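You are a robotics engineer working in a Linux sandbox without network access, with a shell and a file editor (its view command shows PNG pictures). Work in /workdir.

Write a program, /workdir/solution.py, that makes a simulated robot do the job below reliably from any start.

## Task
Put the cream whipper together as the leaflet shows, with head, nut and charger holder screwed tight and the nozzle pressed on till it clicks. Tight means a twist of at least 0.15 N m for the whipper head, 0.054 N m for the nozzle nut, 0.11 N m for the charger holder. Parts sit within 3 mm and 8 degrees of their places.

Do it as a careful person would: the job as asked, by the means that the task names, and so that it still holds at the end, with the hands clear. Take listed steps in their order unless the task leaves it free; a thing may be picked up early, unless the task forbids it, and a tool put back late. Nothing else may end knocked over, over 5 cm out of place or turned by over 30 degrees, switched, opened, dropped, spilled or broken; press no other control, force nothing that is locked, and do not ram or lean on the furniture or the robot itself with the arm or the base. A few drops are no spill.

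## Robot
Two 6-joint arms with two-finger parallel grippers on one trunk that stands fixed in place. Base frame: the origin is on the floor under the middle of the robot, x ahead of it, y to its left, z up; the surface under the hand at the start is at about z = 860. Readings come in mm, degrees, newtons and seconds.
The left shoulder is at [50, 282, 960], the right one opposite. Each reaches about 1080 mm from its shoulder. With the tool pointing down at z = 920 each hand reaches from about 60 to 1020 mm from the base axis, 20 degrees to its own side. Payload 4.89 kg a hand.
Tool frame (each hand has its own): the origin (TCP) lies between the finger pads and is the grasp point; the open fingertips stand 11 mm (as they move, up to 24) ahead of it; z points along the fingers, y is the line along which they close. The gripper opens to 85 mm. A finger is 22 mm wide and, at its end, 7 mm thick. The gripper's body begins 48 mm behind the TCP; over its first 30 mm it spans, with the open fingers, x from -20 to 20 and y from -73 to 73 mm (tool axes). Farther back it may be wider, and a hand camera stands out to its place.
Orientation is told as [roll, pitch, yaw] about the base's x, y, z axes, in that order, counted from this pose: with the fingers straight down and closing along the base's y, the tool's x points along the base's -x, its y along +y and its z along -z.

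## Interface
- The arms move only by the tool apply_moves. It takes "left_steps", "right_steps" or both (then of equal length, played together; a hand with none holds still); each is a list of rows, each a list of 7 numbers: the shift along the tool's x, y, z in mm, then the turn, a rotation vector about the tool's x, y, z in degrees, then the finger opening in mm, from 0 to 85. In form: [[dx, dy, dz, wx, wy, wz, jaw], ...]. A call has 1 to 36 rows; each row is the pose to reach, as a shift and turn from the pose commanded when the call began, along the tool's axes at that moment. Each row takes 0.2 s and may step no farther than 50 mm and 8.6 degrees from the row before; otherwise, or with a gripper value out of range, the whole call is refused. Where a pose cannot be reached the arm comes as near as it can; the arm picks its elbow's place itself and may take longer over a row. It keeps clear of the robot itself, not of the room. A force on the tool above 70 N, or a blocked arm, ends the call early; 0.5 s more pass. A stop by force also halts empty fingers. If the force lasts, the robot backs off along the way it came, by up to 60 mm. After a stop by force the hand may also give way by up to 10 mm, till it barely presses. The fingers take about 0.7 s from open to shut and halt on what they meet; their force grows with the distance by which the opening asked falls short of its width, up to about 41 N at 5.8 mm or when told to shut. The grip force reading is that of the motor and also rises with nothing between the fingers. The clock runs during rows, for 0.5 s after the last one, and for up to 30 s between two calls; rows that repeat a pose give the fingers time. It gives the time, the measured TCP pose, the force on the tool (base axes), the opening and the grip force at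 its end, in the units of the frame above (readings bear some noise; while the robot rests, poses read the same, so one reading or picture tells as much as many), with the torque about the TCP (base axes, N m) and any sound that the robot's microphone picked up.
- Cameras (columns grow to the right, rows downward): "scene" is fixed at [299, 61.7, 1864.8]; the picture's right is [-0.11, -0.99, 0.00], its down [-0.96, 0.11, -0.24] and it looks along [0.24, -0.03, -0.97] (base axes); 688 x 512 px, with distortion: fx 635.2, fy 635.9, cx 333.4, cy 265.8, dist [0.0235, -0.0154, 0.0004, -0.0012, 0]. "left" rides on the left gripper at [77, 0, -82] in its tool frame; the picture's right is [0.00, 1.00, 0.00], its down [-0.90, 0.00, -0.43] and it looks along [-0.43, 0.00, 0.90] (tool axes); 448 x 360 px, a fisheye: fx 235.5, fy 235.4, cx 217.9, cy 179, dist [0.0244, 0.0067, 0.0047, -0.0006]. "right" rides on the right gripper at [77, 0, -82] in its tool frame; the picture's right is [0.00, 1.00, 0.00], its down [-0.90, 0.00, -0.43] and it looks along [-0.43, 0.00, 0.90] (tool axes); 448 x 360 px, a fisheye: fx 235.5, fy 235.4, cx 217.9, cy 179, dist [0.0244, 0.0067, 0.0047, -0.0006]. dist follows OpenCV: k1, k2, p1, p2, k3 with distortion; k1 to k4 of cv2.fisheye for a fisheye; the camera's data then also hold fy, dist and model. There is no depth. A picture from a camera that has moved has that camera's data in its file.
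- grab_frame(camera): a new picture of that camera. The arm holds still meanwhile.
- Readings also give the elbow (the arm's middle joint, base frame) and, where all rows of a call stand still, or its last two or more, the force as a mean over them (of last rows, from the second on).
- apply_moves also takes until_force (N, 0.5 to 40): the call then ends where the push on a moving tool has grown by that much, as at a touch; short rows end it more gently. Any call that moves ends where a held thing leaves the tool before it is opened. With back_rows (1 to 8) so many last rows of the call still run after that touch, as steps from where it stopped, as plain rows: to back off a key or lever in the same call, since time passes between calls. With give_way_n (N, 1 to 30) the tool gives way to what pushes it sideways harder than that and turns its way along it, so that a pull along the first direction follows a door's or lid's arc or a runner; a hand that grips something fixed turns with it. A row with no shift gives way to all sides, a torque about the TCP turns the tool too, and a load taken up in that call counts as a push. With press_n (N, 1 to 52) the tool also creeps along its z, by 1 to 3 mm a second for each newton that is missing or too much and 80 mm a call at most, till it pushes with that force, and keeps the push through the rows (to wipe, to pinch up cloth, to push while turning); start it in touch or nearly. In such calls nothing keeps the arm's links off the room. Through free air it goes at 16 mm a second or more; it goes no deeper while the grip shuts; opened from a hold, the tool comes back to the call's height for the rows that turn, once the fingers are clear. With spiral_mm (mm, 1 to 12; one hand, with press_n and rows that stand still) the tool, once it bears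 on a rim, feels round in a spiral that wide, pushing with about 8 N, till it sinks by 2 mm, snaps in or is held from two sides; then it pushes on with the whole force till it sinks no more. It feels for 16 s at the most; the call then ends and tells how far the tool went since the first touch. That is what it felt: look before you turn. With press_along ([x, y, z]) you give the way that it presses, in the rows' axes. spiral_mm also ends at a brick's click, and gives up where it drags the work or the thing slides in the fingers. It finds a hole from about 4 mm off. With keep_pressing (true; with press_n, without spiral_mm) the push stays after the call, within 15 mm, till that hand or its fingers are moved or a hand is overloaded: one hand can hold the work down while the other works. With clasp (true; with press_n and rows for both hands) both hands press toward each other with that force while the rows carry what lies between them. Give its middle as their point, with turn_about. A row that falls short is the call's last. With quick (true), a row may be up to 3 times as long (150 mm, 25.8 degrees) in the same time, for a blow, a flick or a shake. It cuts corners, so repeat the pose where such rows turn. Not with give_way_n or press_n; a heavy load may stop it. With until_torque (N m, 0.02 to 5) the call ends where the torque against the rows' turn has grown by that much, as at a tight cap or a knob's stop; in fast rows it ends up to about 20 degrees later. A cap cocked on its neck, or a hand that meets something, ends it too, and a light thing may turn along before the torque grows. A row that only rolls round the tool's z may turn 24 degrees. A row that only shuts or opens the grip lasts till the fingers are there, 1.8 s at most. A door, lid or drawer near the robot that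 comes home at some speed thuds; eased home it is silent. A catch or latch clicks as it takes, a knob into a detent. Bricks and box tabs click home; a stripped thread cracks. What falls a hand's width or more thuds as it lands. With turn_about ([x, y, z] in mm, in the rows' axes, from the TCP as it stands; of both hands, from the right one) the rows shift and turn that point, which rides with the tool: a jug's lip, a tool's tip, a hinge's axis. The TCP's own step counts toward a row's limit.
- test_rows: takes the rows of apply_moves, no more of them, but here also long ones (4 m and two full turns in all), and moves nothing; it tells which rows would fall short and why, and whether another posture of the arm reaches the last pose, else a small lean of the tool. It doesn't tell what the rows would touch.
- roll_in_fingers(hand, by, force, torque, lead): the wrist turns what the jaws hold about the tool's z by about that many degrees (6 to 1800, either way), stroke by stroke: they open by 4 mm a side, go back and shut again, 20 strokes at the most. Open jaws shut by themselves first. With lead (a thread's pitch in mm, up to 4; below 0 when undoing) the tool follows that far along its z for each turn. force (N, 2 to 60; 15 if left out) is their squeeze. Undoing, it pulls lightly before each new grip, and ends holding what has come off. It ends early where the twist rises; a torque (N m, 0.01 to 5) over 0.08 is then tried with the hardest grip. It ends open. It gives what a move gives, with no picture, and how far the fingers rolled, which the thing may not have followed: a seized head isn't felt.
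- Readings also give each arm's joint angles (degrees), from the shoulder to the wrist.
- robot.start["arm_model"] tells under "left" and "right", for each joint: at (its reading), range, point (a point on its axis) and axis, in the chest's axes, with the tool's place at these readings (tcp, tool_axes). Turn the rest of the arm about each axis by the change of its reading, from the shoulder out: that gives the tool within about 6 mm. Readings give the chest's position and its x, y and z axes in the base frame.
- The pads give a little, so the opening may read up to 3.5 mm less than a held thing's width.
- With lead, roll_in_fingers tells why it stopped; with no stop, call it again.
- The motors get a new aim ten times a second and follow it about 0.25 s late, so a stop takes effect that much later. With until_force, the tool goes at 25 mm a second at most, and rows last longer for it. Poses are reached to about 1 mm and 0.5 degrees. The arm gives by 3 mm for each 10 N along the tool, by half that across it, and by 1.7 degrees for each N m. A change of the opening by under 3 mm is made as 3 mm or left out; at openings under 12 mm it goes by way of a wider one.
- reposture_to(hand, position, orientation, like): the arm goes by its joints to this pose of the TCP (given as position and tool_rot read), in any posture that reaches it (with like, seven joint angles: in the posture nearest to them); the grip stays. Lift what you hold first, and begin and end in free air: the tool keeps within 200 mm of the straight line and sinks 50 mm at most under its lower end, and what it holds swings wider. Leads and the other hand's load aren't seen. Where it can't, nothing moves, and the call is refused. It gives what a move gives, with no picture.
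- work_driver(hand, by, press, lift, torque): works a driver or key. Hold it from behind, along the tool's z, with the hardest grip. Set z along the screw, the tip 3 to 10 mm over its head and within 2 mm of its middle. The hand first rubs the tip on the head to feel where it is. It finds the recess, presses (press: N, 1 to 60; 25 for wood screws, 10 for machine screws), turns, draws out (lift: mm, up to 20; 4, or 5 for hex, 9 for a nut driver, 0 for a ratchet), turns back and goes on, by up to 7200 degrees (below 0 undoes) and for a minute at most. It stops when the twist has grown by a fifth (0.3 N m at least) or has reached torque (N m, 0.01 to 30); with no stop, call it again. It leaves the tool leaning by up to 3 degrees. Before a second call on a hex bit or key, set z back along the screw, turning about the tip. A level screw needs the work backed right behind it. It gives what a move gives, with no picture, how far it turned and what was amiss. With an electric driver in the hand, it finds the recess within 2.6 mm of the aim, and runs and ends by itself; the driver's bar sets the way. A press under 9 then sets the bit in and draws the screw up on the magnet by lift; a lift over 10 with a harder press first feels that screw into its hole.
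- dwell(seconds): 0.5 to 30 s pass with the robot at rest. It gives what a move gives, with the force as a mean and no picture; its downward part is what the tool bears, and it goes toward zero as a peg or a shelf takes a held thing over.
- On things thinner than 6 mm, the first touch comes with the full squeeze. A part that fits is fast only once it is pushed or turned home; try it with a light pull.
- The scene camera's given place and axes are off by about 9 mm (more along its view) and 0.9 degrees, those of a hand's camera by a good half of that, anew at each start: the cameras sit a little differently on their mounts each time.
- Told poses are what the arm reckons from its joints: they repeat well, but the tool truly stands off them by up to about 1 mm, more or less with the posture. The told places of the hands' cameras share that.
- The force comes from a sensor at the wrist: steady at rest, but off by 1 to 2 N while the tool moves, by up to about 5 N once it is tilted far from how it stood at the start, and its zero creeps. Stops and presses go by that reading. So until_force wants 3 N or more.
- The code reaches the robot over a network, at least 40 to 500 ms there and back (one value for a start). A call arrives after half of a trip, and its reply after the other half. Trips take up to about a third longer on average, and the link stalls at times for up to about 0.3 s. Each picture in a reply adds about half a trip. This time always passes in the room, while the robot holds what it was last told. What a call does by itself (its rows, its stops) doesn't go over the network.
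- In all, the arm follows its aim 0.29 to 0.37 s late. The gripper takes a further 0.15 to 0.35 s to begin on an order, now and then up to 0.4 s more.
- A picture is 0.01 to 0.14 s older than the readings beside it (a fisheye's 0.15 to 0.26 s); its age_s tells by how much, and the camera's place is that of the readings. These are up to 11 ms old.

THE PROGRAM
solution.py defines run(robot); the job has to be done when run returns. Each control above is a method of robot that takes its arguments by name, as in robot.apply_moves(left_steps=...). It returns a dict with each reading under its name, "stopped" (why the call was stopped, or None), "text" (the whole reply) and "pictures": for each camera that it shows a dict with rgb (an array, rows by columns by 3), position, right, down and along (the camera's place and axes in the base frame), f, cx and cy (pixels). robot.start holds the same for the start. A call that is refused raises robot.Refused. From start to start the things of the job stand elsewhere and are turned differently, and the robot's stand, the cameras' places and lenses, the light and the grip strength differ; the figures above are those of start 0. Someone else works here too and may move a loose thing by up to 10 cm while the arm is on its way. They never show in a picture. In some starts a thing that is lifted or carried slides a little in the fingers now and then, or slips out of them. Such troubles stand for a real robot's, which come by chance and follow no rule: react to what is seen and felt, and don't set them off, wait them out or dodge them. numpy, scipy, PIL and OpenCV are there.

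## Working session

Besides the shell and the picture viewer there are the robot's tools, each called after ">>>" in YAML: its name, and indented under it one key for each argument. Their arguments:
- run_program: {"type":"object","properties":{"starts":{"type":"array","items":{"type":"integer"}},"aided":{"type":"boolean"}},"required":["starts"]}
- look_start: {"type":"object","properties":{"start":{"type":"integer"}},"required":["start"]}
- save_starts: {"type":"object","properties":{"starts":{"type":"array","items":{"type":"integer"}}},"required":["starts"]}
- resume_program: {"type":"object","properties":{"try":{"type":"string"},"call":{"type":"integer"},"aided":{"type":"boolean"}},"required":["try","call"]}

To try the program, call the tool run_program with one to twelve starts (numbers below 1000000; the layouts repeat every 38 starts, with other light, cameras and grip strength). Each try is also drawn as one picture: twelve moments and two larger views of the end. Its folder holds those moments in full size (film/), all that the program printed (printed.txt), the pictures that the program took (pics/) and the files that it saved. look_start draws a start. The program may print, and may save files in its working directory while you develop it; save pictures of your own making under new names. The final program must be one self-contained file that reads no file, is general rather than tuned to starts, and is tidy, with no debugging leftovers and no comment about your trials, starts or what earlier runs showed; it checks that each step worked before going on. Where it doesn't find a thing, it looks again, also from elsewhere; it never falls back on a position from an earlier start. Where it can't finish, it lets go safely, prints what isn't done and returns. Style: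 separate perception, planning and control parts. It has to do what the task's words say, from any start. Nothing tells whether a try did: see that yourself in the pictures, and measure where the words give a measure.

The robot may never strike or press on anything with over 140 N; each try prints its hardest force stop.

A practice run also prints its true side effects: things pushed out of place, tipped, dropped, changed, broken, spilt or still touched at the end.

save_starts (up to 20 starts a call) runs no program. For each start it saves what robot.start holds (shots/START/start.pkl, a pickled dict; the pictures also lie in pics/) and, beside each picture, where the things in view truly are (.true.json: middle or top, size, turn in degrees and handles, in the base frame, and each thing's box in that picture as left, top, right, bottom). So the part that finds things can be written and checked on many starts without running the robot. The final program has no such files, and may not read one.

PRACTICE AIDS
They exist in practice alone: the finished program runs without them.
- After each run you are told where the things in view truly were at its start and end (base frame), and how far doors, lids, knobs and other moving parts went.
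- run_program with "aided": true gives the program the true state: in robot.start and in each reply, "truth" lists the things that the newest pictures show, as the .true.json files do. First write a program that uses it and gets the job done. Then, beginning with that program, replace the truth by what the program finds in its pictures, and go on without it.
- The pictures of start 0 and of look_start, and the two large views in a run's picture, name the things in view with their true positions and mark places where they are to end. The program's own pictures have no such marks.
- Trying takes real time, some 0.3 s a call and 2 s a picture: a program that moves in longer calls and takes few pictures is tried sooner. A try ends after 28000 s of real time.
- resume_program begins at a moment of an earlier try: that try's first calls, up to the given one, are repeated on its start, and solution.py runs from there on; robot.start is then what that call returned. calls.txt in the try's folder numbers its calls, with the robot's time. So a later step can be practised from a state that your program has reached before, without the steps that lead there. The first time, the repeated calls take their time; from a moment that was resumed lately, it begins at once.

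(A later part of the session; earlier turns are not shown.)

```bash
cd /workdir && cat src/e_plan.py src/f_arm.py
```

```text
CAMERA_AT = np.array([77.0, 0.0, -82.0])
LINK_RADIUS = 62.0
ENOUGH_ROOM = 12.0
PICK_LEAN = 30.0
LAST_STROKE = 50.0
LYING_STATIONS = {"nut": (1.5, -2), "nozzle": (1.5, 5, -4), "charger": (22, 30), "holder": (20, 32, 42, 4)}

# A way to take a part; a transfer also has the tool pose in which the part is set down again.
Plan = namedtuple("Plan", "merit arm grasp release", defaults=[None])


def hand_boxes(opening):
    """Lowest and highest corners, in the tool's frame, of boxes round the gripper and its camera."""
    half, tip, wide = opening / 2, fingertip(opening), 63 + 0.14 * opening
    finger = [[(-11, half, tip - 38), (11, half + 7.5, tip)], [(-14, half, tip - 45), (14, half + 19, tip - 28)]]
    knuckle = [[(-21, half / 2, -50), (21, min(73, half + 42), tip - 45)]]
    body = [[(-22, -wide, -95), (22, wide, -49)], [(-40, -22, -160), (40, 22, -76)],
            [(-31, -35, -160), (31, 35, -76)], [CAMERA_AT - (55, 24, 45), CAMERA_AT + (25, 24, 22)]]
    boxes = [np.multiply(pair, [1, side, 1]) for pair in (finger, knuckle) for side in (1, -1)] + [body]
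    return np.sort(np.concatenate(boxes), axis=1)


def corners_of(boxes):
    return np.array([corner for box in boxes for corner in itertools.product(*box.T)])


def spine(arm, angles):
    """Points along the middle of the arm, from the elbow to the gripper."""
    tool, joints, _ = arm.kinematics.forward(angles)
    chain = [joints[2], joints[3], joints[4], joints[5] - tool.axis * 100, joints[5] - tool.axis * 30]
    return np.vstack([np.linspace(a, b, int(np.linalg.norm(b - a) / 50) + 2) for a, b in zip(chain, chain[1:])])


def arm_skin(arm, tool, opening):
    """Points on the arm and its hand in a tool pose."""
    hand = [list(itertools.product(*(np.linspace(low, high, int((high - low) / 10) + 2) for low, high in box.T)))
            for box in hand_boxes(opening)]
    ball = LINK_RADIUS * unit(list(itertools.product((-1, -0.3, 0.3, 1), repeat=3)))
    return np.vstack([tool.to_world(np.vstack(hand)), *(spine(arm, arm.kinematics.solve(tool))[:, None] + ball)])


def clearance(arm, tool, opening, obstacles, load=None):
    """The least gap between the arm, with what it holds, and the obstacles; very low if out of reach."""
    angles = arm.kinematics.solve(tool)
    if angles is None:
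        return -1000.0
    boxes = hand_boxes(opening)
    gaps = [tool.to_world(corners_of(boxes[4:]))[:, 2].min() - BOARD_TOP]
    if load is not None:
        boxes = np.concatenate([boxes, [[load.skin.min(axis=0), load.skin.max(axis=0)]]])
    near = tool.to_local(obstacles)
    near = near[(np.abs(near - [0, 0, -40]) < 170).all(axis=1)]
    if len(near):
        gaps.append(np.maximum(boxes[:, None, 0] - near, near - boxes[:, None, 1]).max(axis=2).min())
    links = spine(arm, angles)
    gaps += [cdist(links, obstacles[::3]).min() - LINK_RADIUS, links[:, 2].min() - LINK_RADIUS - BOARD_TOP]
    return float(min(gaps))


def way_up(tool):
    """The steepest direction in which the open fingers slide off a part."""
    closing = tool.R[:, 1]
    return unit(Z - closing * closing[2])


def access(arm, tool, opening, obstacles):
    """The least gap in a tool pose and on the way up from it, as far as it matters."""
    room = ENOUGH_ROOM
    for rise in (0, 25, 55, 90):
        room = min(room, clearance(arm, tool.shifted(way_up(tool) * rise), opening, obstacles))
        if room < -8:
            break
    return room


def ease_of(arm, tool):
    """A small bonus for poses near the arm's own side and the middle of its wrist's range."""
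    angles = arm.kinematics.solve(tool)
    return 0.0 if angles is None else arm.side * tool.p[1] / 150 - (angles[5] / 150) ** 2


def route(arm, scene, goal):
    """Waypoints to a goal: up, across above everything in the way, and down."""
    start, obstacles, load = arm.aim, scene.obstacles(), arm.load
    far = flat_distance(start.p, goal.p) > 110
    hanging = np.vstack([corners_of(hand_boxes(arm.opening))] + ([] if load is None else [load.skin]))

    def raised(pose, z):
        heights = np.arange(max(z, pose.p[2]), pose.p[2] - 1e-6, -10)
        return next((pose.at_height(h) for h in heights if arm.reaches(pose.at_height(h))), pose)

    def clear(pose):
        return (pose.to_world(hanging)[:, 2].min() > BOARD_TOP + (85 if far else 20)
                and clearance(arm, pose, arm.opening, obstacles, load) > (20 if far else 3))

    lowest = min(start.p[2], goal.p[2]) if far else max(start.p[2], goal.p[2])
    for z in np.arange(lowest, 1270, 12):
        up, over = raised(start, z), raised(goal, z)
        angles = arm.kinematics.solve(up)
        path = arm.kinematics.path(up, arm.angles if angles is None else angles, over, 25, 15)
        if path and all(clear(pose) for pose in path[:-1]):
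            return [pose for pose, end in ((up, start), (over, goal)) if pose.p[2] > end.p[2] + 0.5] + [goal]
    raise Setback(f"the {arm.name} arm finds no free way")


def viewpoints(arm, scene, thing, count):
    """Tool poses that show a thing close up from different sides, past whatever the hand holds."""
    obstacles, others = scene.obstacles(), [] if thing.shape.name in scene.fitted else scene.others(thing.shape.name)
    face, top = thing.pose.to_world(thing.shape.face), thing.skin[:, 2].max()
    hang, back = (0, 0) if arm.load is None else (arm.load.skin[:, 2].max() - 12, 45)
    best = (0, [])
    for rise in (35, 55, 80, 110, 145, 185):
        good = []
        for yaw in range(0, 360, 30):
            tool = tool_pose([*thing.middle[:2], top + hang + rise], yaw).shifted(heading(yaw) * back)
            hidden = np.any([other.hides(face, tool.to_world(CAMERA_AT)) for other in others], axis=0)
            if hidden.mean() < 0.2 and clearance(arm, tool, arm.opening, obstacles, arm.load) > 10:
                good.append((arm.kinematics.solve(tool)[5], tool))
        for choice in itertools.combinations(sorted(good, key=lambda entry: entry[0]), count):
            rolls = np.array([roll for roll, _ in choice])
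            spread = min(np.diff(rolls).min(), 360 - np.ptp(rolls), 118) - np.abs(rolls).max() / 30
            best = max(best, (spread, choice), key=lambda entry: entry[0])
        if best[0] > 80:
            break
    if not best[1]:
        raise Setback(f"the {arm.name} camera gets no view of the {thing.shape.name}")
    choice = sorted(best[1], key=lambda entry: entry[0], reverse=bool(arm.angles[5] > 0))
    return [tool for _, tool in choice]


def standing_grasp(thing, yaw, lean=0.0, height=None):
    grip, tool = GRIPS[thing.shape.name], tool_pose([0, 0, 0], yaw, lean)
    tips = thing.pose.p + Z * (grip.height if height is None else height)
    return tool.shifted(tips - tool.axis * fingertip(grip.width) + tool.R[:, 1] * grip.off_centre)


def lying_grasp(thing, station, lean, roll, facing=-1):
    """Jaws across a lying part, their leading corner that far from its foot, rolled about its axis."""
    axis, radius, grip = thing.pose.axis, thing.shape.radius, GRIPS[thing.shape.name]
    tool = tool_pose([0, 0, 0], bearing(facing * axis), lean).turned(axis * roll, np.zeros(3))
    tips = tool.to_world([(x, y, fingertip(grip.width)) for x in (-11, 11) for y in (-1, 1)] *
                         np.array([1, grip.opening / 2 + 7, 1]))
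    up = way_up(tool)
    rise = (max(1.3, radius - 9) - radius - tips[:, 2].min()) / up[2]
    return tool.shifted(thing.pose.p + axis * (station - (tips @ axis).min()) + up * rise)


def with_lever(thing, obstacles):
    """The obstacles, and what stands out from the part itself."""
    outside = np.hypot(*thing.shape.skin[:, :2].T) > thing.shape.radius + 1
    return np.vstack([obstacles, thing.skin[outside]])


def plan_pick(arms, scene, name):
    """The best way to take a standing part such that the same arm can also fit it."""
    thing, plans = scene.parts[name], []
    obstacles, above = with_lever(thing, scene.obstacles(name)), scene.home(name).shifted(Z * (SEATS[name].entry + 20))
    for arm in arms:
        if not any(arm.reaches(standing_grasp(above, yaw)) for yaw in (0, 90)):
            continue
        for lean in (0, 15, -15, 28, -28) if name == "charger" else (0,):
            for yaw in range(0, 360, 10):
                grasp = standing_grasp(thing, yaw, lean)
                room = access(arm, grasp, GRIPS[name].opening, obstacles)
                plans.append(Plan(room + ease_of(arm, grasp) + arm.side * above.pose.p[1] / 150 - abs(lean) / 5,
                                  arm, grasp))
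            if max(plan.merit for plan in plans) > 8:
                break
    return best_plan(plans, name)


def best_plan(plans, name):
    plan = max(plans, key=lambda plan: plan.merit, default=None)
    if plan is None or plan.merit < -8:
        raise Setback(f"no hand gets at the {name}")
    return plan


def free_spots(scene, name, near):
    """Places on the board with room all round, the handiest first."""
    grid = level_grid(scene.board, (90, 360), 30).reshape(-1, 3)
    room = cdist(grid[:, :2], np.vstack([thing.skin for thing in scene.others(name)])[::3, :2]).min(axis=1)
    from_whipper = np.linalg.norm(grid - scene.parts["bottle"].pose.p, axis=1)
    cost = (np.linalg.norm(grid - near, axis=1) / 2 + np.abs(from_whipper - 190) + 4 * np.maximum(0, 85 - room)
            + 2 * np.maximum(0, np.abs(scene.board.to_local(grid)[:, 0] + 15) - 45))
    return [grid[i] for i in np.argsort(cost) if room[i] > 45][:20]


def plan_set_down(arm, scene, load, near):
    """A tool pose that stands the held part on a free spot, or None."""
    name, obstacles = load.shape.name, scene.obstacles(load.shape.name)
    for spot in free_spots(scene, name, near):
        poses = [upright(spot, yaw) @ load.pose.inverse() for yaw in range(0, 360, 15)]
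        poses = [pose for pose in poses if arm.reaches(pose.shifted(Z * 150)) and arm.reaches(pose)]
        for pose in sorted(poses, key=lambda pose: -arm.kinematics.slack(pose))[:6]:
            if access(arm, pose, GRIPS[name].opening, obstacles) > 8:
                return pose
    return None


def plan_erect(arms, scene, thing):
    """A transfer that takes a lying part with a leaning hand and stands it up, or None."""
    name, obstacles = thing.shape.name, scene.obstacles(thing.shape.name)
    plans = []
    for arm, (rank, station), roll in itertools.product(arms, enumerate(LYING_STATIONS[name]), (0, 10, -10)):
        if 0 < station < 35 and not (roll and name == "nut"):
            grasp = lying_grasp(thing, station, PICK_LEAN, roll)
            room = access(arm, grasp, GRIPS[name].opening, obstacles)
            if room > 3:
                plans.append(Plan(room + ease_of(arm, grasp) - rank - abs(roll) / 2, arm, grasp))
    for plan in sorted(plans, key=lambda plan: -plan.merit)[:4]:
        release = plan_set_down(plan.arm, scene, thing.seen_from(plan.grasp), thing.middle)
        if release is not None:
            return plan._replace(release=release)
    return None


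def plan_relay(arms, scene, thing):
    """A transfer that lays a badly placed part down where it can be stood up."""
    name, obstacles = thing.shape.name, scene.obstacles(thing.shape.name)
    plans = []
    for arm, (rank, station), facing, lean, roll in itertools.product(
            arms, enumerate(LYING_STATIONS[name]), (1, -1), (0, 20, -20), (0, 12, -12)):
        grasp = lying_grasp(thing, station, lean, roll, facing)
        room = access(arm, grasp, GRIPS[name].opening, obstacles)
        plans.append(Plan(room + ease_of(arm, grasp) / 2 - rank / 2 - abs(roll) / 4 - abs(lean) / 15, arm, grasp))
    plan = best_plan(plans, name)
    for spot in free_spots(scene, name, thing.middle):
        for azimuth in scene.board.yaw + np.array([0, 45, -45, 90, -90, 135, -135]):
            laid = Thing(thing.shape, thing.pose.turned(Z * (azimuth - bearing(thing.pose.axis)), thing.middle))
            laid = laid.shifted(spot + Z * thing.shape.radius - thing.middle)
            release = laid.pose @ thing.pose.inverse() @ plan.grasp
            if access(plan.arm, release, GRIPS[name].opening, obstacles) > 8 and plan_erect(arms, scene, laid):
                return plan._replace(release=release)
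    raise Setback(f"there is no room to turn the {name}")


def plan_handling(arms, scene, name):
    """The next thing to do with a loose part so that it ends standing in a hand."""
    thing = scene.parts[name]
    if thing.standing:
        return plan_pick(arms, scene, name)
    return plan_erect(arms, scene, thing) or plan_relay(arms, scene, thing)


def plan_insertion(arm, scene, name):
    """The tool pose with the held part on its seat, the wrist wound back if it is to be screwed."""
    obstacles, home, plans = scene.obstacles(), scene.home(name).pose, []
    for yaw in range(0, 360, 5 if name in THREADS else 15):
        tool = upright(home.p, yaw) @ arm.load.pose.inverse()
        if arm.reaches(tool.shifted(Z * (SEATS[name].entry + 6))) and arm.reaches(tool):
            if name in THREADS:
                merit = arm.stroke(arm.kinematics.solve(tool))
            else:
                merit = access(arm, tool, GRIPS[name].opening, obstacles) + ease_of(arm, tool) + 100
            plans.append(Plan(merit, arm, tool))
    return best_plan(plans, name).grasp


def plan_regrip(arm, scene, name, wanted=360.0, extra=()):
    """A grasp on a part that sits on its seat, with as much of the wanted stroke left as can be."""
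    thing, plans = scene.parts[name], []
    obstacles, height = np.vstack([with_lever(thing, scene.obstacles(name)), *extra]), GRIPS[name].height
    if name in THREADS:
        height = max(height, THREADS[name].lowest + scene.home(name).pose.p[2] - thing.pose.p[2])
    for yaw in range(0, 360, 6):
        grasp = standing_grasp(thing, yaw, height=height)
        angles = arm.kinematics.solve(grasp)
        if angles is not None and arm.stroke(angles) > min(wanted, 150):
            swept = [grasp] if wanted > 90 else [grasp @ Pose(R=turn(Z * wanted * k / 2)) for k in range(3)]
            room = min(clearance(arm, pose.shifted(Z * 4), GRIPS[name].opening, obstacles) for pose in swept)
            plans.append(Plan(min(room, 9) + min(arm.stroke(angles), wanted) / 60 - abs(angles[5]) / 500, arm, grasp))
    return best_plan(plans, name)


def plan_steadying(arms, scene, name):
    """A grasp on the bottle from the side that leaves the other hand room to tighten a part, or None."""
    bottle, plans = scene.parts["bottle"], []
    obstacles, loose = scene.obstacles("bottle"), scene.obstacles(*scene.fitted, name)
    for arm, (lean, height), yaw in itertools.product(arms, ((58, 88), (66, 92), (60, 70)), range(0, 360, 12)):
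        grasp = tool_pose(bottle.pose.p + Z * height, yaw, lean) @ Pose(-Z * 7)
        if arm.reaches(grasp):
            before = grasp.shifted(-heading(yaw) * 62)
            room = min(clearance(arm, grasp, 85, obstacles) + 4, access(arm, before, 85, obstacles),
                       clearance(arm, grasp.shifted(-heading(yaw) * 30), 85, obstacles))
            if room > 7:
                spare = min(25, *(clearance(arm, pose, 85, loose) for pose in (grasp, before)))
                slack = min(arm.kinematics.slack(grasp), 40)
                plans.append(Plan(room + spare / 3 + slack / 8 - 3 * arm.side * heading(yaw)[1], arm, grasp, before))
    for plan in sorted(plans, key=lambda plan: -plan.merit)[:30]:
        other, skin = next(arm for arm in arms if arm is not plan.arm), arm_skin(plan.arm, plan.grasp, 62)
        with contextlib.suppress(Setback):
            regrip = plan_regrip(other, scene, name, LAST_STROKE, [skin])
            if regrip.merit > 1 and access(other, regrip.grasp, GRIPS[name].opening, skin) > 6:
                return plan
    return None


def plan_fingering(arm, scene, name, tips, opening, turns=(0,)):
    """Upright tool poses with the fingertips at a point, turned against each other by the given angles."""
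    obstacles, plans = scene.obstacles(name, "bottle", "tube"), []
    for yaw in range(0, 360, 15):
        poses = [tool_pose(tips + Z * fingertip(opening), yaw + angle) for angle in turns]
        plans.append(Plan(min(access(arm, pose, opening, obstacles) + ease_of(arm, pose) for pose in poses), arm, poses))
    return best_plan(plans, name).grasp


# ======================================================================================
# Control
# ======================================================================================

class Link:
    """The robot and its newest readings."""

    def __init__(self, robot):
        self.robot, self.readings = robot, dict(robot.start)

    def call(self, control, **arguments):
        try:
            reply = getattr(self.robot, control)(**arguments)
        except self.robot.Refused as refusal:
            raise Setback(f"{control} was refused: {refusal}") from refusal
        self.readings.update(reply)
        return reply


class Arm:
    """Moves, grips and takes pictures with one arm."""

    MAX_ROWS = 36
    GIVE = 0.48

    def __init__(self, link, name):
        self.link, self.name, self.side = link, name, 1 if name == "left" else -1
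        chest = Pose(link.readings["chest position"], np.transpose(link.readings["chest axes"]))
        self.kinematics = Kinematics(link.readings["arm_model"][name], chest)
        self.jaw, self.aim = 85.0, self.pose
        self.mount, self.load = np.zeros(6), None

    def reading(self, what):
        return np.array(self.link.readings[f"{self.name}_{what}"], float)

    @property
    def pose(self):
        return Pose(self.reading("position"),
                    Rotation.from_euler("xyz", self.reading("tool_rot"), degrees=True).as_matrix() @ TOOL_DOWN)

    @property
    def angles(self):
        return self.reading("joint angles")[Kinematics.JOINTS]

    @property
    def opening(self):
        return float(self.reading("grip_width"))

    def reaches(self, pose):
        return self.kinematics.solve(pose) is not None

    def stroke(self, angles):
        """How far the wrist can still turn clockwise from these joint angles."""
        return 169.0 + self.side * angles[5]

    def follow(self, poses, rest=1, **options):
        """Plays tool poses as rows; returns why they were stopped, or None."""
        count = self.MAX_ROWS - rest
        for first in range(0, len(poses), count):
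            batch, base = poses[first:first + count], self.aim.inverse()
            rows = [[*map(float, step.p), *map(float, turn_vector(step.R)), self.jaw]
                    for step in (base @ pose for pose in batch + batch[-1:] * rest)]
            stopped = self.link.call("apply_moves", **{f"{self.name}_steps": rows}, **options)["stopped"]
            self.aim = self.pose if stopped else batch[-1]
            if stopped:
                return stopped
        return None

    def move(self, *goals, stride=45.0, twist=8.0):
        """Goes through free air, straight from goal to goal."""
        poses, start, angles = [], self.aim, self.angles
        for goal in goals:
            leg = self.kinematics.path(start, angles, goal, stride, twist)
            if leg is None:
                raise Setback(f"the {self.name} arm can't reach there")
            poses, start, angles = poses + leg, goal, self.kinematics.solve(goal)
        stopped = self.follow(poses)
        for _ in range(3):
            miss = goals[-1].inverse() @ self.pose
            off, askew = np.linalg.norm(miss.p), np.linalg.norm(turn_vector(miss.R))
            if stopped or off > 10 or askew > 5:
                raise Setback(f"the {self.name} arm was held up: {stopped}")
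            if off < 1.3 and askew < 0.8:
                self.aim = self.aim @ Pose(0.3 * miss.p, turn(0.3 * turn_vector(miss.R)))
                break
            self.aim = self.pose
            stopped = self.follow([goals[-1]])

    def rolled(self, angle, pace):
        """Poses that roll the tool clockwise about its own axis."""
        count = max(1, int(np.ceil(abs(angle) / pace)))
        return [self.aim @ Pose(R=turn(Z * angle * k / count)) for k in range(1, count + 1)]

    def roll_toward(self, goal):
        angle = self.stroke(self.angles) - self.stroke(self.kinematics.solve(goal))
        if self.follow(self.rolled(angle, 23)):
            raise Setback(f"the {self.name} wrist was held up")

    def set_jaw(self, opening):
        self.jaw = float(np.clip(opening, 0, 85))
        self.follow([self.aim], rest=0)
        return self.opening

    def feel(self, start, step, force=3.0, pace=1.2):
        """Creeps from a pose by a step in the base frame; True if it ended at a touch."""
        count = max(1, int(np.ceil(np.linalg.norm(step) / pace)))
        return bool(self.follow([start.shifted(step * k / count) for k in range(1, count + 1)], until_force=force))

    def press(self, poses, force, **options):
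        """Plays rows while pushing along the tool, then takes the push off again."""
        stopped = self.follow(poses, press_n=force, **options)
        self.pushed, self.twist = self.reading("ft_force")[2], self.reading("ft_torque")[2]
        self.depth = self.pose.p[2]
        if not stopped:
            self.aim = self.aim.at_height(self.depth - self.GIVE * self.pushed)
        return stopped

    def ease(self):
        self.follow([self.aim.at_height(self.pose.p[2])])

    def view(self):
        picture = self.link.call("grab_frame", camera=self.name)["pictures"][self.name]
        return View(picture, self.mount, self.pose, self.opening)
```

```bash
cd /workdir && cat src/b_view.py src/c_find.py src/d_kin.py
```

```text
# ======================================================================================
# Perception
# ======================================================================================

def fingertip(opening):
    """How far the fingertips stand ahead of the TCP at this opening."""
    return 24.0 - 57.15 + np.sqrt(57.15 ** 2 - (opening / 2 - 6.0) ** 2)


def finger_boxes(opening):
    """Lowest and highest corners, in the tool's frame, of boxes round the pads and their links."""
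    half, tip = opening / 2, fingertip(opening)
    pad = [(-11.5, half - 0.5, tip - 42), (11.5, half + 8, tip + 0.5)]
    link = [(-20, min(half, 12), -60), (20, half + 30, tip - 37)]
    return np.sort(np.array([pad, link, np.multiply(pad, [1, -1, 1]), np.multiply(link, [1, -1, 1])]), axis=1)


class View:
    """One picture with its camera model; mount corrects the told place of the camera."""

    def __init__(self, picture, mount, tool, opening):
        self.rgb, self.tool, self.fingers = picture["rgb"], tool, finger_boxes(opening)
        u, _, v = np.linalg.svd(np.column_stack([picture["right"], picture["down"], picture["along"]]))
        self.told = Pose(picture["position"], u @ v)
        self.focal = np.array([picture["f"], picture["fy"]])
        self.centre = np.array([picture["cx"], picture["cy"]])
        self.dist = np.array(picture["dist"], float)
        self.size = np.array(self.rgb.shape[1::-1])
        self.set_mount(mount)
        red, green, blue = cv2.split(cv2.GaussianBlur(self.rgb.astype(np.float32), (0, 0), 0.6))
        self.tones = cv2.merge([(red + green + blue) / 3, 1.3 * (red - blue), 1.3 * (red - 2 * green + blue) / 2])
        self.edge_field, self.colours = edge_field(self.tones), colour_maps(self.rgb)

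    def set_mount(self, mount):
        self.camera = self.told @ Pose(mount[:3], turn(mount[3:]))

    def project(self, points):
        q, k = self.camera.to_local(points), self.dist
        off = np.hypot(q[..., 0], q[..., 1]) + 1e-9
        angle = np.arctan2(off, q[..., 2])
        bent = angle * np.polyval([k[3], k[2], k[1], k[0], 1], np.minimum(angle, 1.4) ** 2)
        return q[..., :2] * (bent / off)[..., None] * self.focal + self.centre

    def pixel_size(self, point):
        return float(np.linalg.norm(point - self.camera.p) / self.focal[0])

    def in_picture(self, pixels):
        return np.all((pixels > 4) & (pixels < self.size - 5), axis=-1)

    def behind_hand(self, points):
        """Which points the camera's own gripper hides."""
        eye = self.tool.to_local(self.camera.p)
        way = self.tool.to_local(points) - eye + 1e-9
        ends = (self.fingers - eye)[:, :, None] / way
        enter, leave = ends.min(axis=1).max(axis=2), ends.max(axis=1).min(axis=2)
        return ((enter < leave) & (enter < 1) & (leave > 0)).any(axis=0)

    def sees(self, points, others=()):
        seen = self.in_picture(self.project(points)) & ~self.behind_hand(points)
        for other in others:
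            seen &= ~other.hides(points, self.camera.p)
        return seen

    def free_pixels(self, others):
        """1 where neither the gripper nor one of the other things covers the picture."""
        free = np.ones(self.rgb.shape[:2], np.float32)
        corners = [self.tool.to_world(np.stack(np.meshgrid(*box.T), axis=-1).reshape(-1, 3)) for box in self.fingers]
        for points in corners + [other.skin for other in others]:
            cv2.fillConvexPoly(free, cv2.convexHull(np.round(self.project(points)).astype(np.int32)), 0)
        return cv2.erode(free, np.ones((5, 5), np.uint8))

    def outline(self, thing, others=(), gap=2.5):
        """Visible edge points of a thing: base frame, pixels, and normals in the picture."""
        pose = thing.pose
        points, tangents = thing.shape.edges(pose.to_local(self.camera.p), gap * self.pixel_size(thing.middle))
        points, tangents = pose.to_world(points), tangents @ pose.R.T
        seen = self.sees(points, others)
        points, pixels = points[seen], self.project(points[seen])
        way = unit(self.project(points + 0.1 * tangents[seen]) - pixels)
        return points, pixels, way[:, ::-1] * [-1, 1]

    def nearest_edges(self, pixels, normals, span):
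        """Distance along each normal to the best edge within the span, and its strength (0 to 1)."""
        offsets = np.arange(-span - 0.75, span + 0.76, 0.25)
        line = pixels[:, None] + normals[:, None] * offsets[None, :, None]
        sideways = (normals[:, ::-1] * [-1, 1])[:, None]
        tones = sum(cv2.remap(self.tones, (line + k * sideways).astype(np.float32), None, cv2.INTER_CUBIC,
                              borderMode=cv2.BORDER_REPLICATE) for k in (-1, 0, 1)) / 3
        slope = np.linalg.norm(tones[:, 4:] - tones[:, :-4], axis=2)
        left, middle, right, offsets = slope[:, :-2], slope[:, 1:-1], slope[:, 2:], offsets[3:-3]
        merit = np.minimum(middle, 25) * np.exp(-0.7 * (offsets / span) ** 2) * (middle >= left) * (middle > right)
        best = np.arange(len(pixels)), merit.argmax(axis=1)
        fine = (left[best] - right[best]) / np.minimum(left[best] - 2 * middle[best] + right[best], -1e-6) / 8
        strength = np.clip((middle[best] - 2.5) / 12, 0, 1) * (merit[best] > 0)
        return (offsets[best[1]] + np.clip(fine, -0.2, 0.2)), strength


def slide(direction, doubt):
    """A freedom of a fit: a shift along a direction, with the doubt about its first guess."""
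    return np.concatenate([direction, np.zeros(3)]), doubt


def swing(axis, doubt):
    return np.concatenate([np.zeros(3), axis]), doubt


MOUNT_DOUBT = np.array([5.0, 5.0, 7.0, 0.5, 0.5, 0.5])


def refine(views, things, freedoms, others=(), spans=(4, 3, 2, 1.5, 1.5), mount=None):
    """Draws the things' outlines onto the edges in the views; given a mount, fits that as well.

    Returns the things, the share of each outline that lies on edges, and the mount.
    """
    twists = np.array([twist for twist, _ in freedoms])
    count, doubts = len(twists), np.tile([doubt for _, doubt in freedoms], len(things)).astype(float)
    values, shared = np.zeros(len(doubts)), []
    if mount is not None:
        shared = list(len(values) + np.arange(6))
        doubts, values = np.concatenate([doubts, MOUNT_DOUBT]), np.concatenate([values, mount])
    stiffness = np.diag(1.0 / doubts ** 2)

    def placed(i, x):
        move = x[i * count:(i + 1) * count] @ twists
        return Thing(things[i].shape, things[i].pose.turned(move[3:], things[i].middle).shifted(move[:3]))

    def aim(view, x):
        if shared:
            view.set_mount(x[shared])

    for span in spans:
        normal_matrix, gradient, tally = stiffness.copy(), -stiffness @ values, np.zeros((2, len(things)))
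        for i, view in itertools.product(range(len(things)), views):
            aim(view, values)
            thing, free = placed(i, values), list(range(i * count, (i + 1) * count)) + shared
            points, pixels, normals = view.outline(thing, [o for o in others if o.shape is not thing.shape])
            if len(points) < 6:
                continue
            offsets, strength = view.nearest_edges(pixels, normals, span)
            tally[:, i] += np.sum(strength * np.exp(-0.5 * (offsets / 0.7) ** 2)), len(points)
            weights, local, columns = strength / (1 + (offsets / (0.3 * span)) ** 2), thing.pose.to_local(points), []
            for nudge in 0.01 * np.eye(len(values))[free]:
                aim(view, values + nudge)
                moved = view.project(placed(i, values + nudge).pose.to_world(local))
                columns.append(((moved - pixels) * normals).sum(axis=1) / 0.01)
            jacobian = np.column_stack(columns)
            normal_matrix[np.ix_(free, free)] += jacobian.T @ (jacobian * weights[:, None])
            gradient[free] += jacobian.T @ (weights * offsets)
        values = values + np.linalg.solve(normal_matrix, gradient)
    for view in views:
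        aim(view, values)
    return [placed(i, values) for i in range(len(things))], tally[0] / (tally[1] + 1), values[shared]



SEEN = 0.3


def ramp(values, low, high):
    return np.clip((values - low) / (high - low), 0, 1)


def colour_maps(rgb):
    """For each colour, how much each pixel looks like it and unlike the wood, from 0 to 1."""
    red, green, blue = cv2.split(np.log(cv2.GaussianBlur(rgb.astype(np.float32), (0, 0), 0.8) + 12))
    warm, lime, light = red - blue, 2 * green - red - blue, (red + green + blue) / 3
    wood = (warm > 0.12) & (lime > 0) & (light > np.median(light)) | (light == light.max())
    pale = 1 - warm / max(np.median(warm[wood]), 0.12)
    lime, light = lime - np.median(lime[wood]), light - np.median(light[wood])
    return {"red": ramp(-lime, 0.15, 0.45),
            "gold": ramp(lime, 0.06, 0.22),
            "black": ramp(pale, -0.3, 0.3) * ramp(-light, 0.4, 0.9),
            "white": ramp(pale, 0.1, 0.85) * ramp(light, -0.5, 0.0) * ramp(-lime, -0.02, 0.07),
            "steel": ramp(pale, 0.0, 0.7) * ramp(light, -1.2, -0.6) * ramp(-lime, -0.02, 0.07)}


def edge_field(tones):
    """Each pixel's edge direction as a doubled angle, about 1 long where the edge is clear."""
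    dx, dy = (cv2.Sobel(tones, cv2.CV_32F, *order, scale=1 / 8) for order in ((1, 0), (0, 1)))
    xx, yy, xy = (dx * dx).sum(axis=2), (dy * dy).sum(axis=2), (dx * dy).sum(axis=2)
    return cv2.merge([xx - yy, 2 * xy]) / (xx + yy + 36)[..., None]


def sample(image, pixels):
    return cv2.remap(image, pixels.astype(np.float32), None, cv2.INTER_LINEAR, borderMode=cv2.BORDER_REPLICATE)


def halo(pixels, width=3.0, count=32):
    """Pixels round the hull of the given ones, and for each the nearest given one."""
    hull = cv2.convexHull(pixels.astype(np.float32))[:, 0]
    hull = np.vstack([hull, hull[:1]])
    run = np.concatenate([[0], np.cumsum(np.linalg.norm(np.diff(hull, axis=0), axis=1))])
    ring = np.column_stack([np.interp(np.linspace(0, run[-1], count, endpoint=False), run, c) for c in hull.T])
    out = unit(np.roll(ring, -1, axis=0) - np.roll(ring, 1, axis=0))[:, ::-1] * [1, -1]
    return ring + width * out, np.linalg.norm(ring[:, None] - pixels, axis=2).argmin(axis=1)


def evidence(view, thing, shifts, others):
    """How well the thing, moved by each shift, agrees with the view, and how much the view counts."""
    points, pixels, normals = view.outline(thing, others)
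    face = thing.pose.to_world(thing.shape.face)
    face = face[view.sees(face, others)]
    if len(points) < 10 or len(face) < 12:
        return 0.0, 0.0

    def moved(points, pixels):
        rates = np.stack([view.project(points + axis) - view.project(points) for axis in (X, Y, Z)])
        return pixels + np.tensordot(shifts, rates, 1)

    doubled = np.column_stack([normals[:, 0] ** 2 - normals[:, 1] ** 2, 2 * normals[:, 0] * normals[:, 1]])
    lines = (sample(view.edge_field, moved(points, pixels)) * doubled).sum(axis=2).mean(axis=1)
    weight = (len(face) / len(thing.shape.face)) ** 2 / view.pixel_size(thing.middle) ** 2
    if thing.shape.colour == "wood":
        return lines, weight
    colour, (around, nearest) = view.colours[thing.shape.colour], halo(pixels)
    inside = sample(colour, moved(face, view.project(face))).mean(axis=1)
    outside = sample(colour, moved(points[nearest], around)).mean(axis=1)
    return 0.65 * lines + 0.35 * (inside - outside) / (1.2 - outside), weight


def match(views, things, reach, others=(), plane=(X, Y)):
    """Slides each guess over a plane; returns (score, thing) for each, the best first."""
    step = max(0.7, 1.4 * min(view.pixel_size(things[0].middle) for view in views))
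    ticks = step * np.arange(-np.ceil(reach / step), np.ceil(reach / step) + 1)
    shifts = np.array(list(itertools.product(ticks, repeat=len(plane)))) @ np.array(plane)
    results = []
    for thing in things:
        found = [evidence(view, thing, shifts, others) for view in views]
        scores = sum(score * weight for score, weight in found) / (sum(weight for _, weight in found) + 0.1)
        results.append((float(np.max(scores)), thing.shifted(shifts[np.argmax(scores)])))
    return sorted(results, key=lambda result: -result[0])


def spots(views, guesses, grid, others, count):
    """(score, place) where on a level grid the colour of a part, guessed at the origin, shows best."""
    cell = np.linalg.norm(grid[0, 1] - grid[0, 0])
    face = np.vstack([guess.pose.to_world(guess.shape.face) for guess in guesses])
    points, total, weights = grid + Z * face[:, 2].mean(), 0.0, 0.0
    for view in views:
        pixels = view.project(points)
        weight = sample(view.free_pixels(others), pixels) * view.in_picture(pixels)
        weight *= (view.focal[0] / np.linalg.norm(points - view.camera.p, axis=2)) ** 2
        total += weight * np.log(sample(view.colours[guesses[0].shape.colour], pixels) + 0.1)
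        weights += weight
    shown = np.exp((total + 0.05 * np.log(0.1)) / (weights + 0.05)).astype(np.float32) - 0.1
    radii = np.hypot(face[:, 0], face[:, 1]) / cell
    size = 2 * int(max(radii.max(), guesses[0].shape.radius / cell)) + 5
    offsets = np.mgrid[-size:size + 1, -size:size + 1]
    rings = np.hypot(*offsets)
    kernel = (np.exp(-(rings[..., None] - radii) ** 2) / (radii + 1)).sum(axis=2)
    strokes = [(np.abs(np.tensordot(heading(angle)[:2], offsets, 1)) < 0.6) & (rings < 0.7 * size)
               for angle in range(0, 180, 15)]
    ground = np.max([cv2.morphologyEx(shown, cv2.MORPH_OPEN, stroke.astype(np.uint8)) for stroke in strokes], axis=0)
    score = cv2.filter2D((shown - ground) / (1.2 - ground), -1, kernel / kernel.sum())
    peaks = (score == cv2.dilate(score, np.ones((size // 2,) * 2, np.uint8))) & (score > 0.02)
    return sorted(zip(score[peaks], grid[peaks]), key=lambda spot: -spot[0])[:count]


def level_grid(frame, half, step=2.5):
    a, b = (np.arange(-h, h + 1, step) for h in half)
    return frame.to_world(np.stack(np.meshgrid(a, b, [0.0]), axis=-1)[:, :, 0])


def find_board(views):
    """The board's pose, told by the gasket on its post and by the board's edges, or None."""
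    grid = level_grid(Pose([520, 0, BOARD_TOP + POST.height]), (320, 560))
    results = [(0.9, None)]
    for view in views:
        for _, spot in spots([view], [Thing(GASKET, Pose())], grid, (), 3):
            score, gasket = match([view], [Thing(GASKET, Pose(spot))], 8)[0]
            if score > SEEN:
                boards = [Thing(BOARD, upright(gasket.pose.at_height(BOARD_TOP).p, yaw) @ Pose(-POST_AT))
                          for yaw in np.arange(-30, 30.1, 0.75)]
                lines, board = match(views, boards, 8)[0]
                results.append((score + 2 * lines, board.pose))
    return best_of(results)[1]


def attitudes(shape):
    """Lists of guesses at the origin, one list for each way in which the part can rest."""
    standing = [Thing(shape, upright([0, 0, 0], yaw)) for yaw in range(0, 360, 15 if shape is HEAD else 360)]
    if shape is GASKET:
        return [standing, [standing[0].shifted(Z * POST.height)]]
    if shape.name in ROLLING:
        return [standing, [lying(shape, np.zeros(3), azimuth) for azimuth in range(0, 360, 12)]]
    return [standing]


def polish(views, thing, others):
    """(score, thing) of the best fit of a thing that is known to within about 2 mm."""
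    freedoms = [slide(X, 4), slide(Y, 4), slide(Z, 0.3)]
    if thing.shape is HEAD or not thing.standing:
        freedoms.append(swing(Z, 8))
    (fit,), _, _ = refine(views, [thing], freedoms, others, spans=(3, 2, 1.5, 1.5))
    return match(views, [fit], 0, others)[0][0], Thing(thing.shape, fit.pose.at_height(thing.pose.p[2]))


def best_of(results):
    return max(results, key=lambda result: result[0], default=(0.0, None))


def track(views, thing, others, reach):
    """(score, thing) for a thing that may have shifted a little since it was last seen."""
    angles = (-16, -8, 0, 8, 16) if thing.shape is HEAD or not thing.standing else (0,)
    guesses = [Thing(thing.shape, thing.pose.turned(Z * angle, thing.middle)) for angle in angles]
    return polish(views, match(views, guesses, reach, others)[0][1], others)


def recognise(views, guesses, spot, floors, others):
    """(score, thing) for the best of the guesses, set down near a spot on one of the floors."""
    placed = [guess.shifted([*spot[:2], floor]) for guess in guesses for floor in floors]
    ranked = match(views, placed, max(9, 0.3 * guesses[0].shape.height * (not guesses[0].standing)), others)
    turned_round = [result for result in ranked if result[1].pose.axis @ ranked[0][1].pose.axis < -0.9]
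    return best_of(polish(views, thing, others) for _, thing in ranked[:2] + turned_round[:1])


def search(views, shape, scene, others, height=None):
    """(score, thing) of the best place for a part anywhere on and round the board, or at that height."""
    grid = level_grid((scene.board @ Pose([-20, 0, 0])).at_height(height or BOARD_TOP), (155, 420))
    results = []
    for guesses in attitudes(shape):
        found = spots(views, guesses, grid, others, 4)
        for shown, spot in found:
            if shown > 0.3 * found[0][0]:
                score, thing = recognise(views, guesses, spot, [height] if height else scene.floors(spot), others)
                results.append((score + 0.3 * shown, thing))
    return best_of(results)


def find_whipper(views, scene):
    """(score, thing) for the part that marks the whipper, wherever that now stands."""
    landmark = scene.landmark
    on_top = [scene.parts[name] for name in scene.fitted[scene.fitted.index(landmark.shape.name) + 1:]]
    score, seen = track(views, landmark, on_top, 6)
    if score < SEEN + 0.15:
        _, far = search(views, landmark.shape, scene, [], landmark.pose.p[2])
        if far is not None:
            score, seen = best_of([(score, seen), polish(views, far, [])])
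    return score, seen


def gauge(views, thing, others, rise):
    """(score, thing) for a part near its seat that may sit too high, off centre or askew."""
    guesses = [thing.shifted(Z * height) for height in np.arange(0, rise, 1.5)]
    freedoms = [slide(X, 3), slide(Y, 3), slide(Z, 3), swing(X, 2), swing(Y, 2)]
    fits = [refine(views, [guess], freedoms + [swing(Z, 8)] * (thing.shape is HEAD), others)[0][0]
            for _, guess in match(views, guesses, 3, others)[:2]]
    return match(views, fits, 0, others)[0]


def check_hold(views, load):
    """(score, load) for the held part as the views show it, in the tool's frame."""
    results = []
    for view in views:
        held, (tool_x, tool_y, tool_z) = load.carried_by(view.tool), view.tool.R.T
        guesses = [Thing(held.shape, held.pose.turned(tool_y * angle, view.tool.p + tool_z * 16))
                   for angle in range(-20, 21, 5)]
        _, guess = match([view], guesses, 12, plane=(tool_z,))[0]
        (fit,), _, _ = refine([view], [guess], [slide(tool_x, 1), slide(tool_z, 3), swing(tool_y, 3)])
        results.append((match([view], [fit], 0)[0][0], fit.seen_from(view.tool)))
    return best_of(results)


def calibrate(views, bottle):
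    """Finds how a hand's camera truly sits from views of the bottle's mouth all round.

    Returns that mount, the bottle, and the share of the mouth's outline that lies on edges.
    """
    mouth = Thing(MOUTH, bottle.pose.shifted(Z * BOTTLE.height))
    fits = [[match([view], [mouth.shifted(unit(view.camera.p - mouth.middle) * nearer)], 26)[0] for view in views]
            for nearer in range(-24, 25, 4)]
    best = max(fits, key=lambda fit: sum(score for score, _ in fit))
    seen = [view.camera.to_local(thing.pose.p) for view, (_, thing) in zip(views, best)]

    def misses(values):
        for view in views:
            view.set_mount(values[:6])
        true = mouth.pose.p + [*values[6:], 0]
        return np.concatenate([view.camera.to_local(true) - point for view, point in zip(views, seen)]
                              + [values[:6] / MOUNT_DOUBT / 2])

    values = least_squares(misses, np.zeros(8), loss="soft_l1").x
    (mouth,), (share,), mount = refine(views, [mouth.shifted([*values[6:], 0])], [slide(X, 5), slide(Y, 5)],
                                       spans=(3, 2, 2, 1.5, 1.5), mount=values[:6])
    return mount, Thing(BOTTLE, mouth.pose.at_height(BOARD_TOP)), share


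def adjust_mount(views, mount, scene):
    """Refines a mount, its lean above all, on the round parts that show sharp edges."""
    things = [Thing(MOUTH, scene.parts["bottle"].pose.shifted(Z * BOTTLE.height))]
    things += [scene.parts[name] for name in ("gasket", "tube") if name in scene.parts]
    others = [scene.parts[name] for name in ("head", "holder", "charger") if name in scene.parts]
    return refine(views, things, [slide(X, 5), slide(Y, 5)], others, mount=mount)[2]

# ======================================================================================
# Planning
# ======================================================================================

class Kinematics:
    """An arm's chain of joints, to tell what it can reach and how its wrist has to wind."""

    JOINTS = [0, 1, 3, 4, 5, 6]
    MARGIN = np.array([5, 5, 14, 5, 5, 6])

    def __init__(self, model, chest):
        self.rest = np.array(model["at"], float)[self.JOINTS]
        self.limits = np.array(model["range"], float)[self.JOINTS]
        self.points = chest.to_world(np.array(model["point"], float)[self.JOINTS])
        self.axes = unit(np.array(model["axis"], float)[self.JOINTS]) @ chest.R.T
        self.tool = chest @ Pose(model["tcp"], Rotation.from_matrix(np.transpose(model["tool_axes"])).as_matrix())

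    def forward(self, angles):
        """The tool's pose, and a point on each joint's axis with that axis."""
        R, p, points, axes = np.eye(3), np.zeros(3), [], []
        for point, axis, angle in zip(self.points, self.axes, angles - self.rest):
            points.append(p + R @ point)
            axes.append(R @ axis)
            R = R @ turn(axis * angle)
            p = points[-1] - R @ point
        return Pose(p, R) @ self.tool, np.array(points), np.array(axes)

    def solve(self, goal):
        """Joint angles for a tool pose in the working posture, or None."""
        angles = self.rest.copy()
        angles[0] += self.axes[0, 2] * wrap(bearing(goal.p - self.points[0]) - bearing(self.tool.p - self.points[0]))
        tool, _, axes = self.forward(angles)
        angles[5] += np.sign(axes[5] @ tool.axis) * turn_vector(tool.R.T @ goal.R)[2]
        for _ in range(25):
            tool, points, axes = self.forward(angles)
            error = np.concatenate([(goal.p - tool.p) / 300, cv2.Rodrigues(goal.R @ tool.R.T)[0].ravel()])
            if np.linalg.norm(error) < 1e-4:
                angles[5] = wrap(angles[5])
                inside = (angles > self.limits[:, 0] + self.MARGIN) & (angles < self.limits[:, 1] - self.MARGIN)
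                return angles if inside.all() and 20 < angles[4] < 160 else None
            jacobian = np.vstack([np.cross(axes, tool.p - points).T / 300, axes.T])
            step = np.linalg.solve(jacobian.T @ jacobian + 1e-4 * np.eye(6), jacobian.T @ error)
            angles = angles + np.degrees(step * min(1.0, 0.5 / np.abs(step).max()))
        return None

    def slack(self, goal):
        """How far the joints stay from their limits and from a stretched wrist in a reachable pose."""
        angles = self.solve(goal)
        return min((angles - self.limits[:, 0]).min(), (self.limits[:, 1] - angles).min(), 80 - abs(angles[4] - 90))

    def path(self, start, angles, goal, stride, twist):
        """Tool poses on the straight line to the goal, turned the way the joints can follow."""
        target = self.solve(goal)
        if target is None:
            return None
        slack = turn_vector(self.forward(angles)[0].R.T @ start.R)
        shares = np.linspace(0, 1, 13)
        turns = Rotation.from_matrix([self.forward(angles + s * (target - angles))[0].R for s in shares])
        fastest = np.degrees((turns[:-1].inv() * turns[1:]).magnitude()).max() * 12 + np.linalg.norm(slack)
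        count = int(max(1, np.ceil(np.linalg.norm(goal.p - start.p) / stride), np.ceil(fastest / twist)))
        return [Pose(start.p + s * (goal.p - start.p),
                     self.forward(angles + s * (target - angles))[0].R @ turn((1 - s) * slack))
                for s in np.arange(1, count) / count] + [goal]
```

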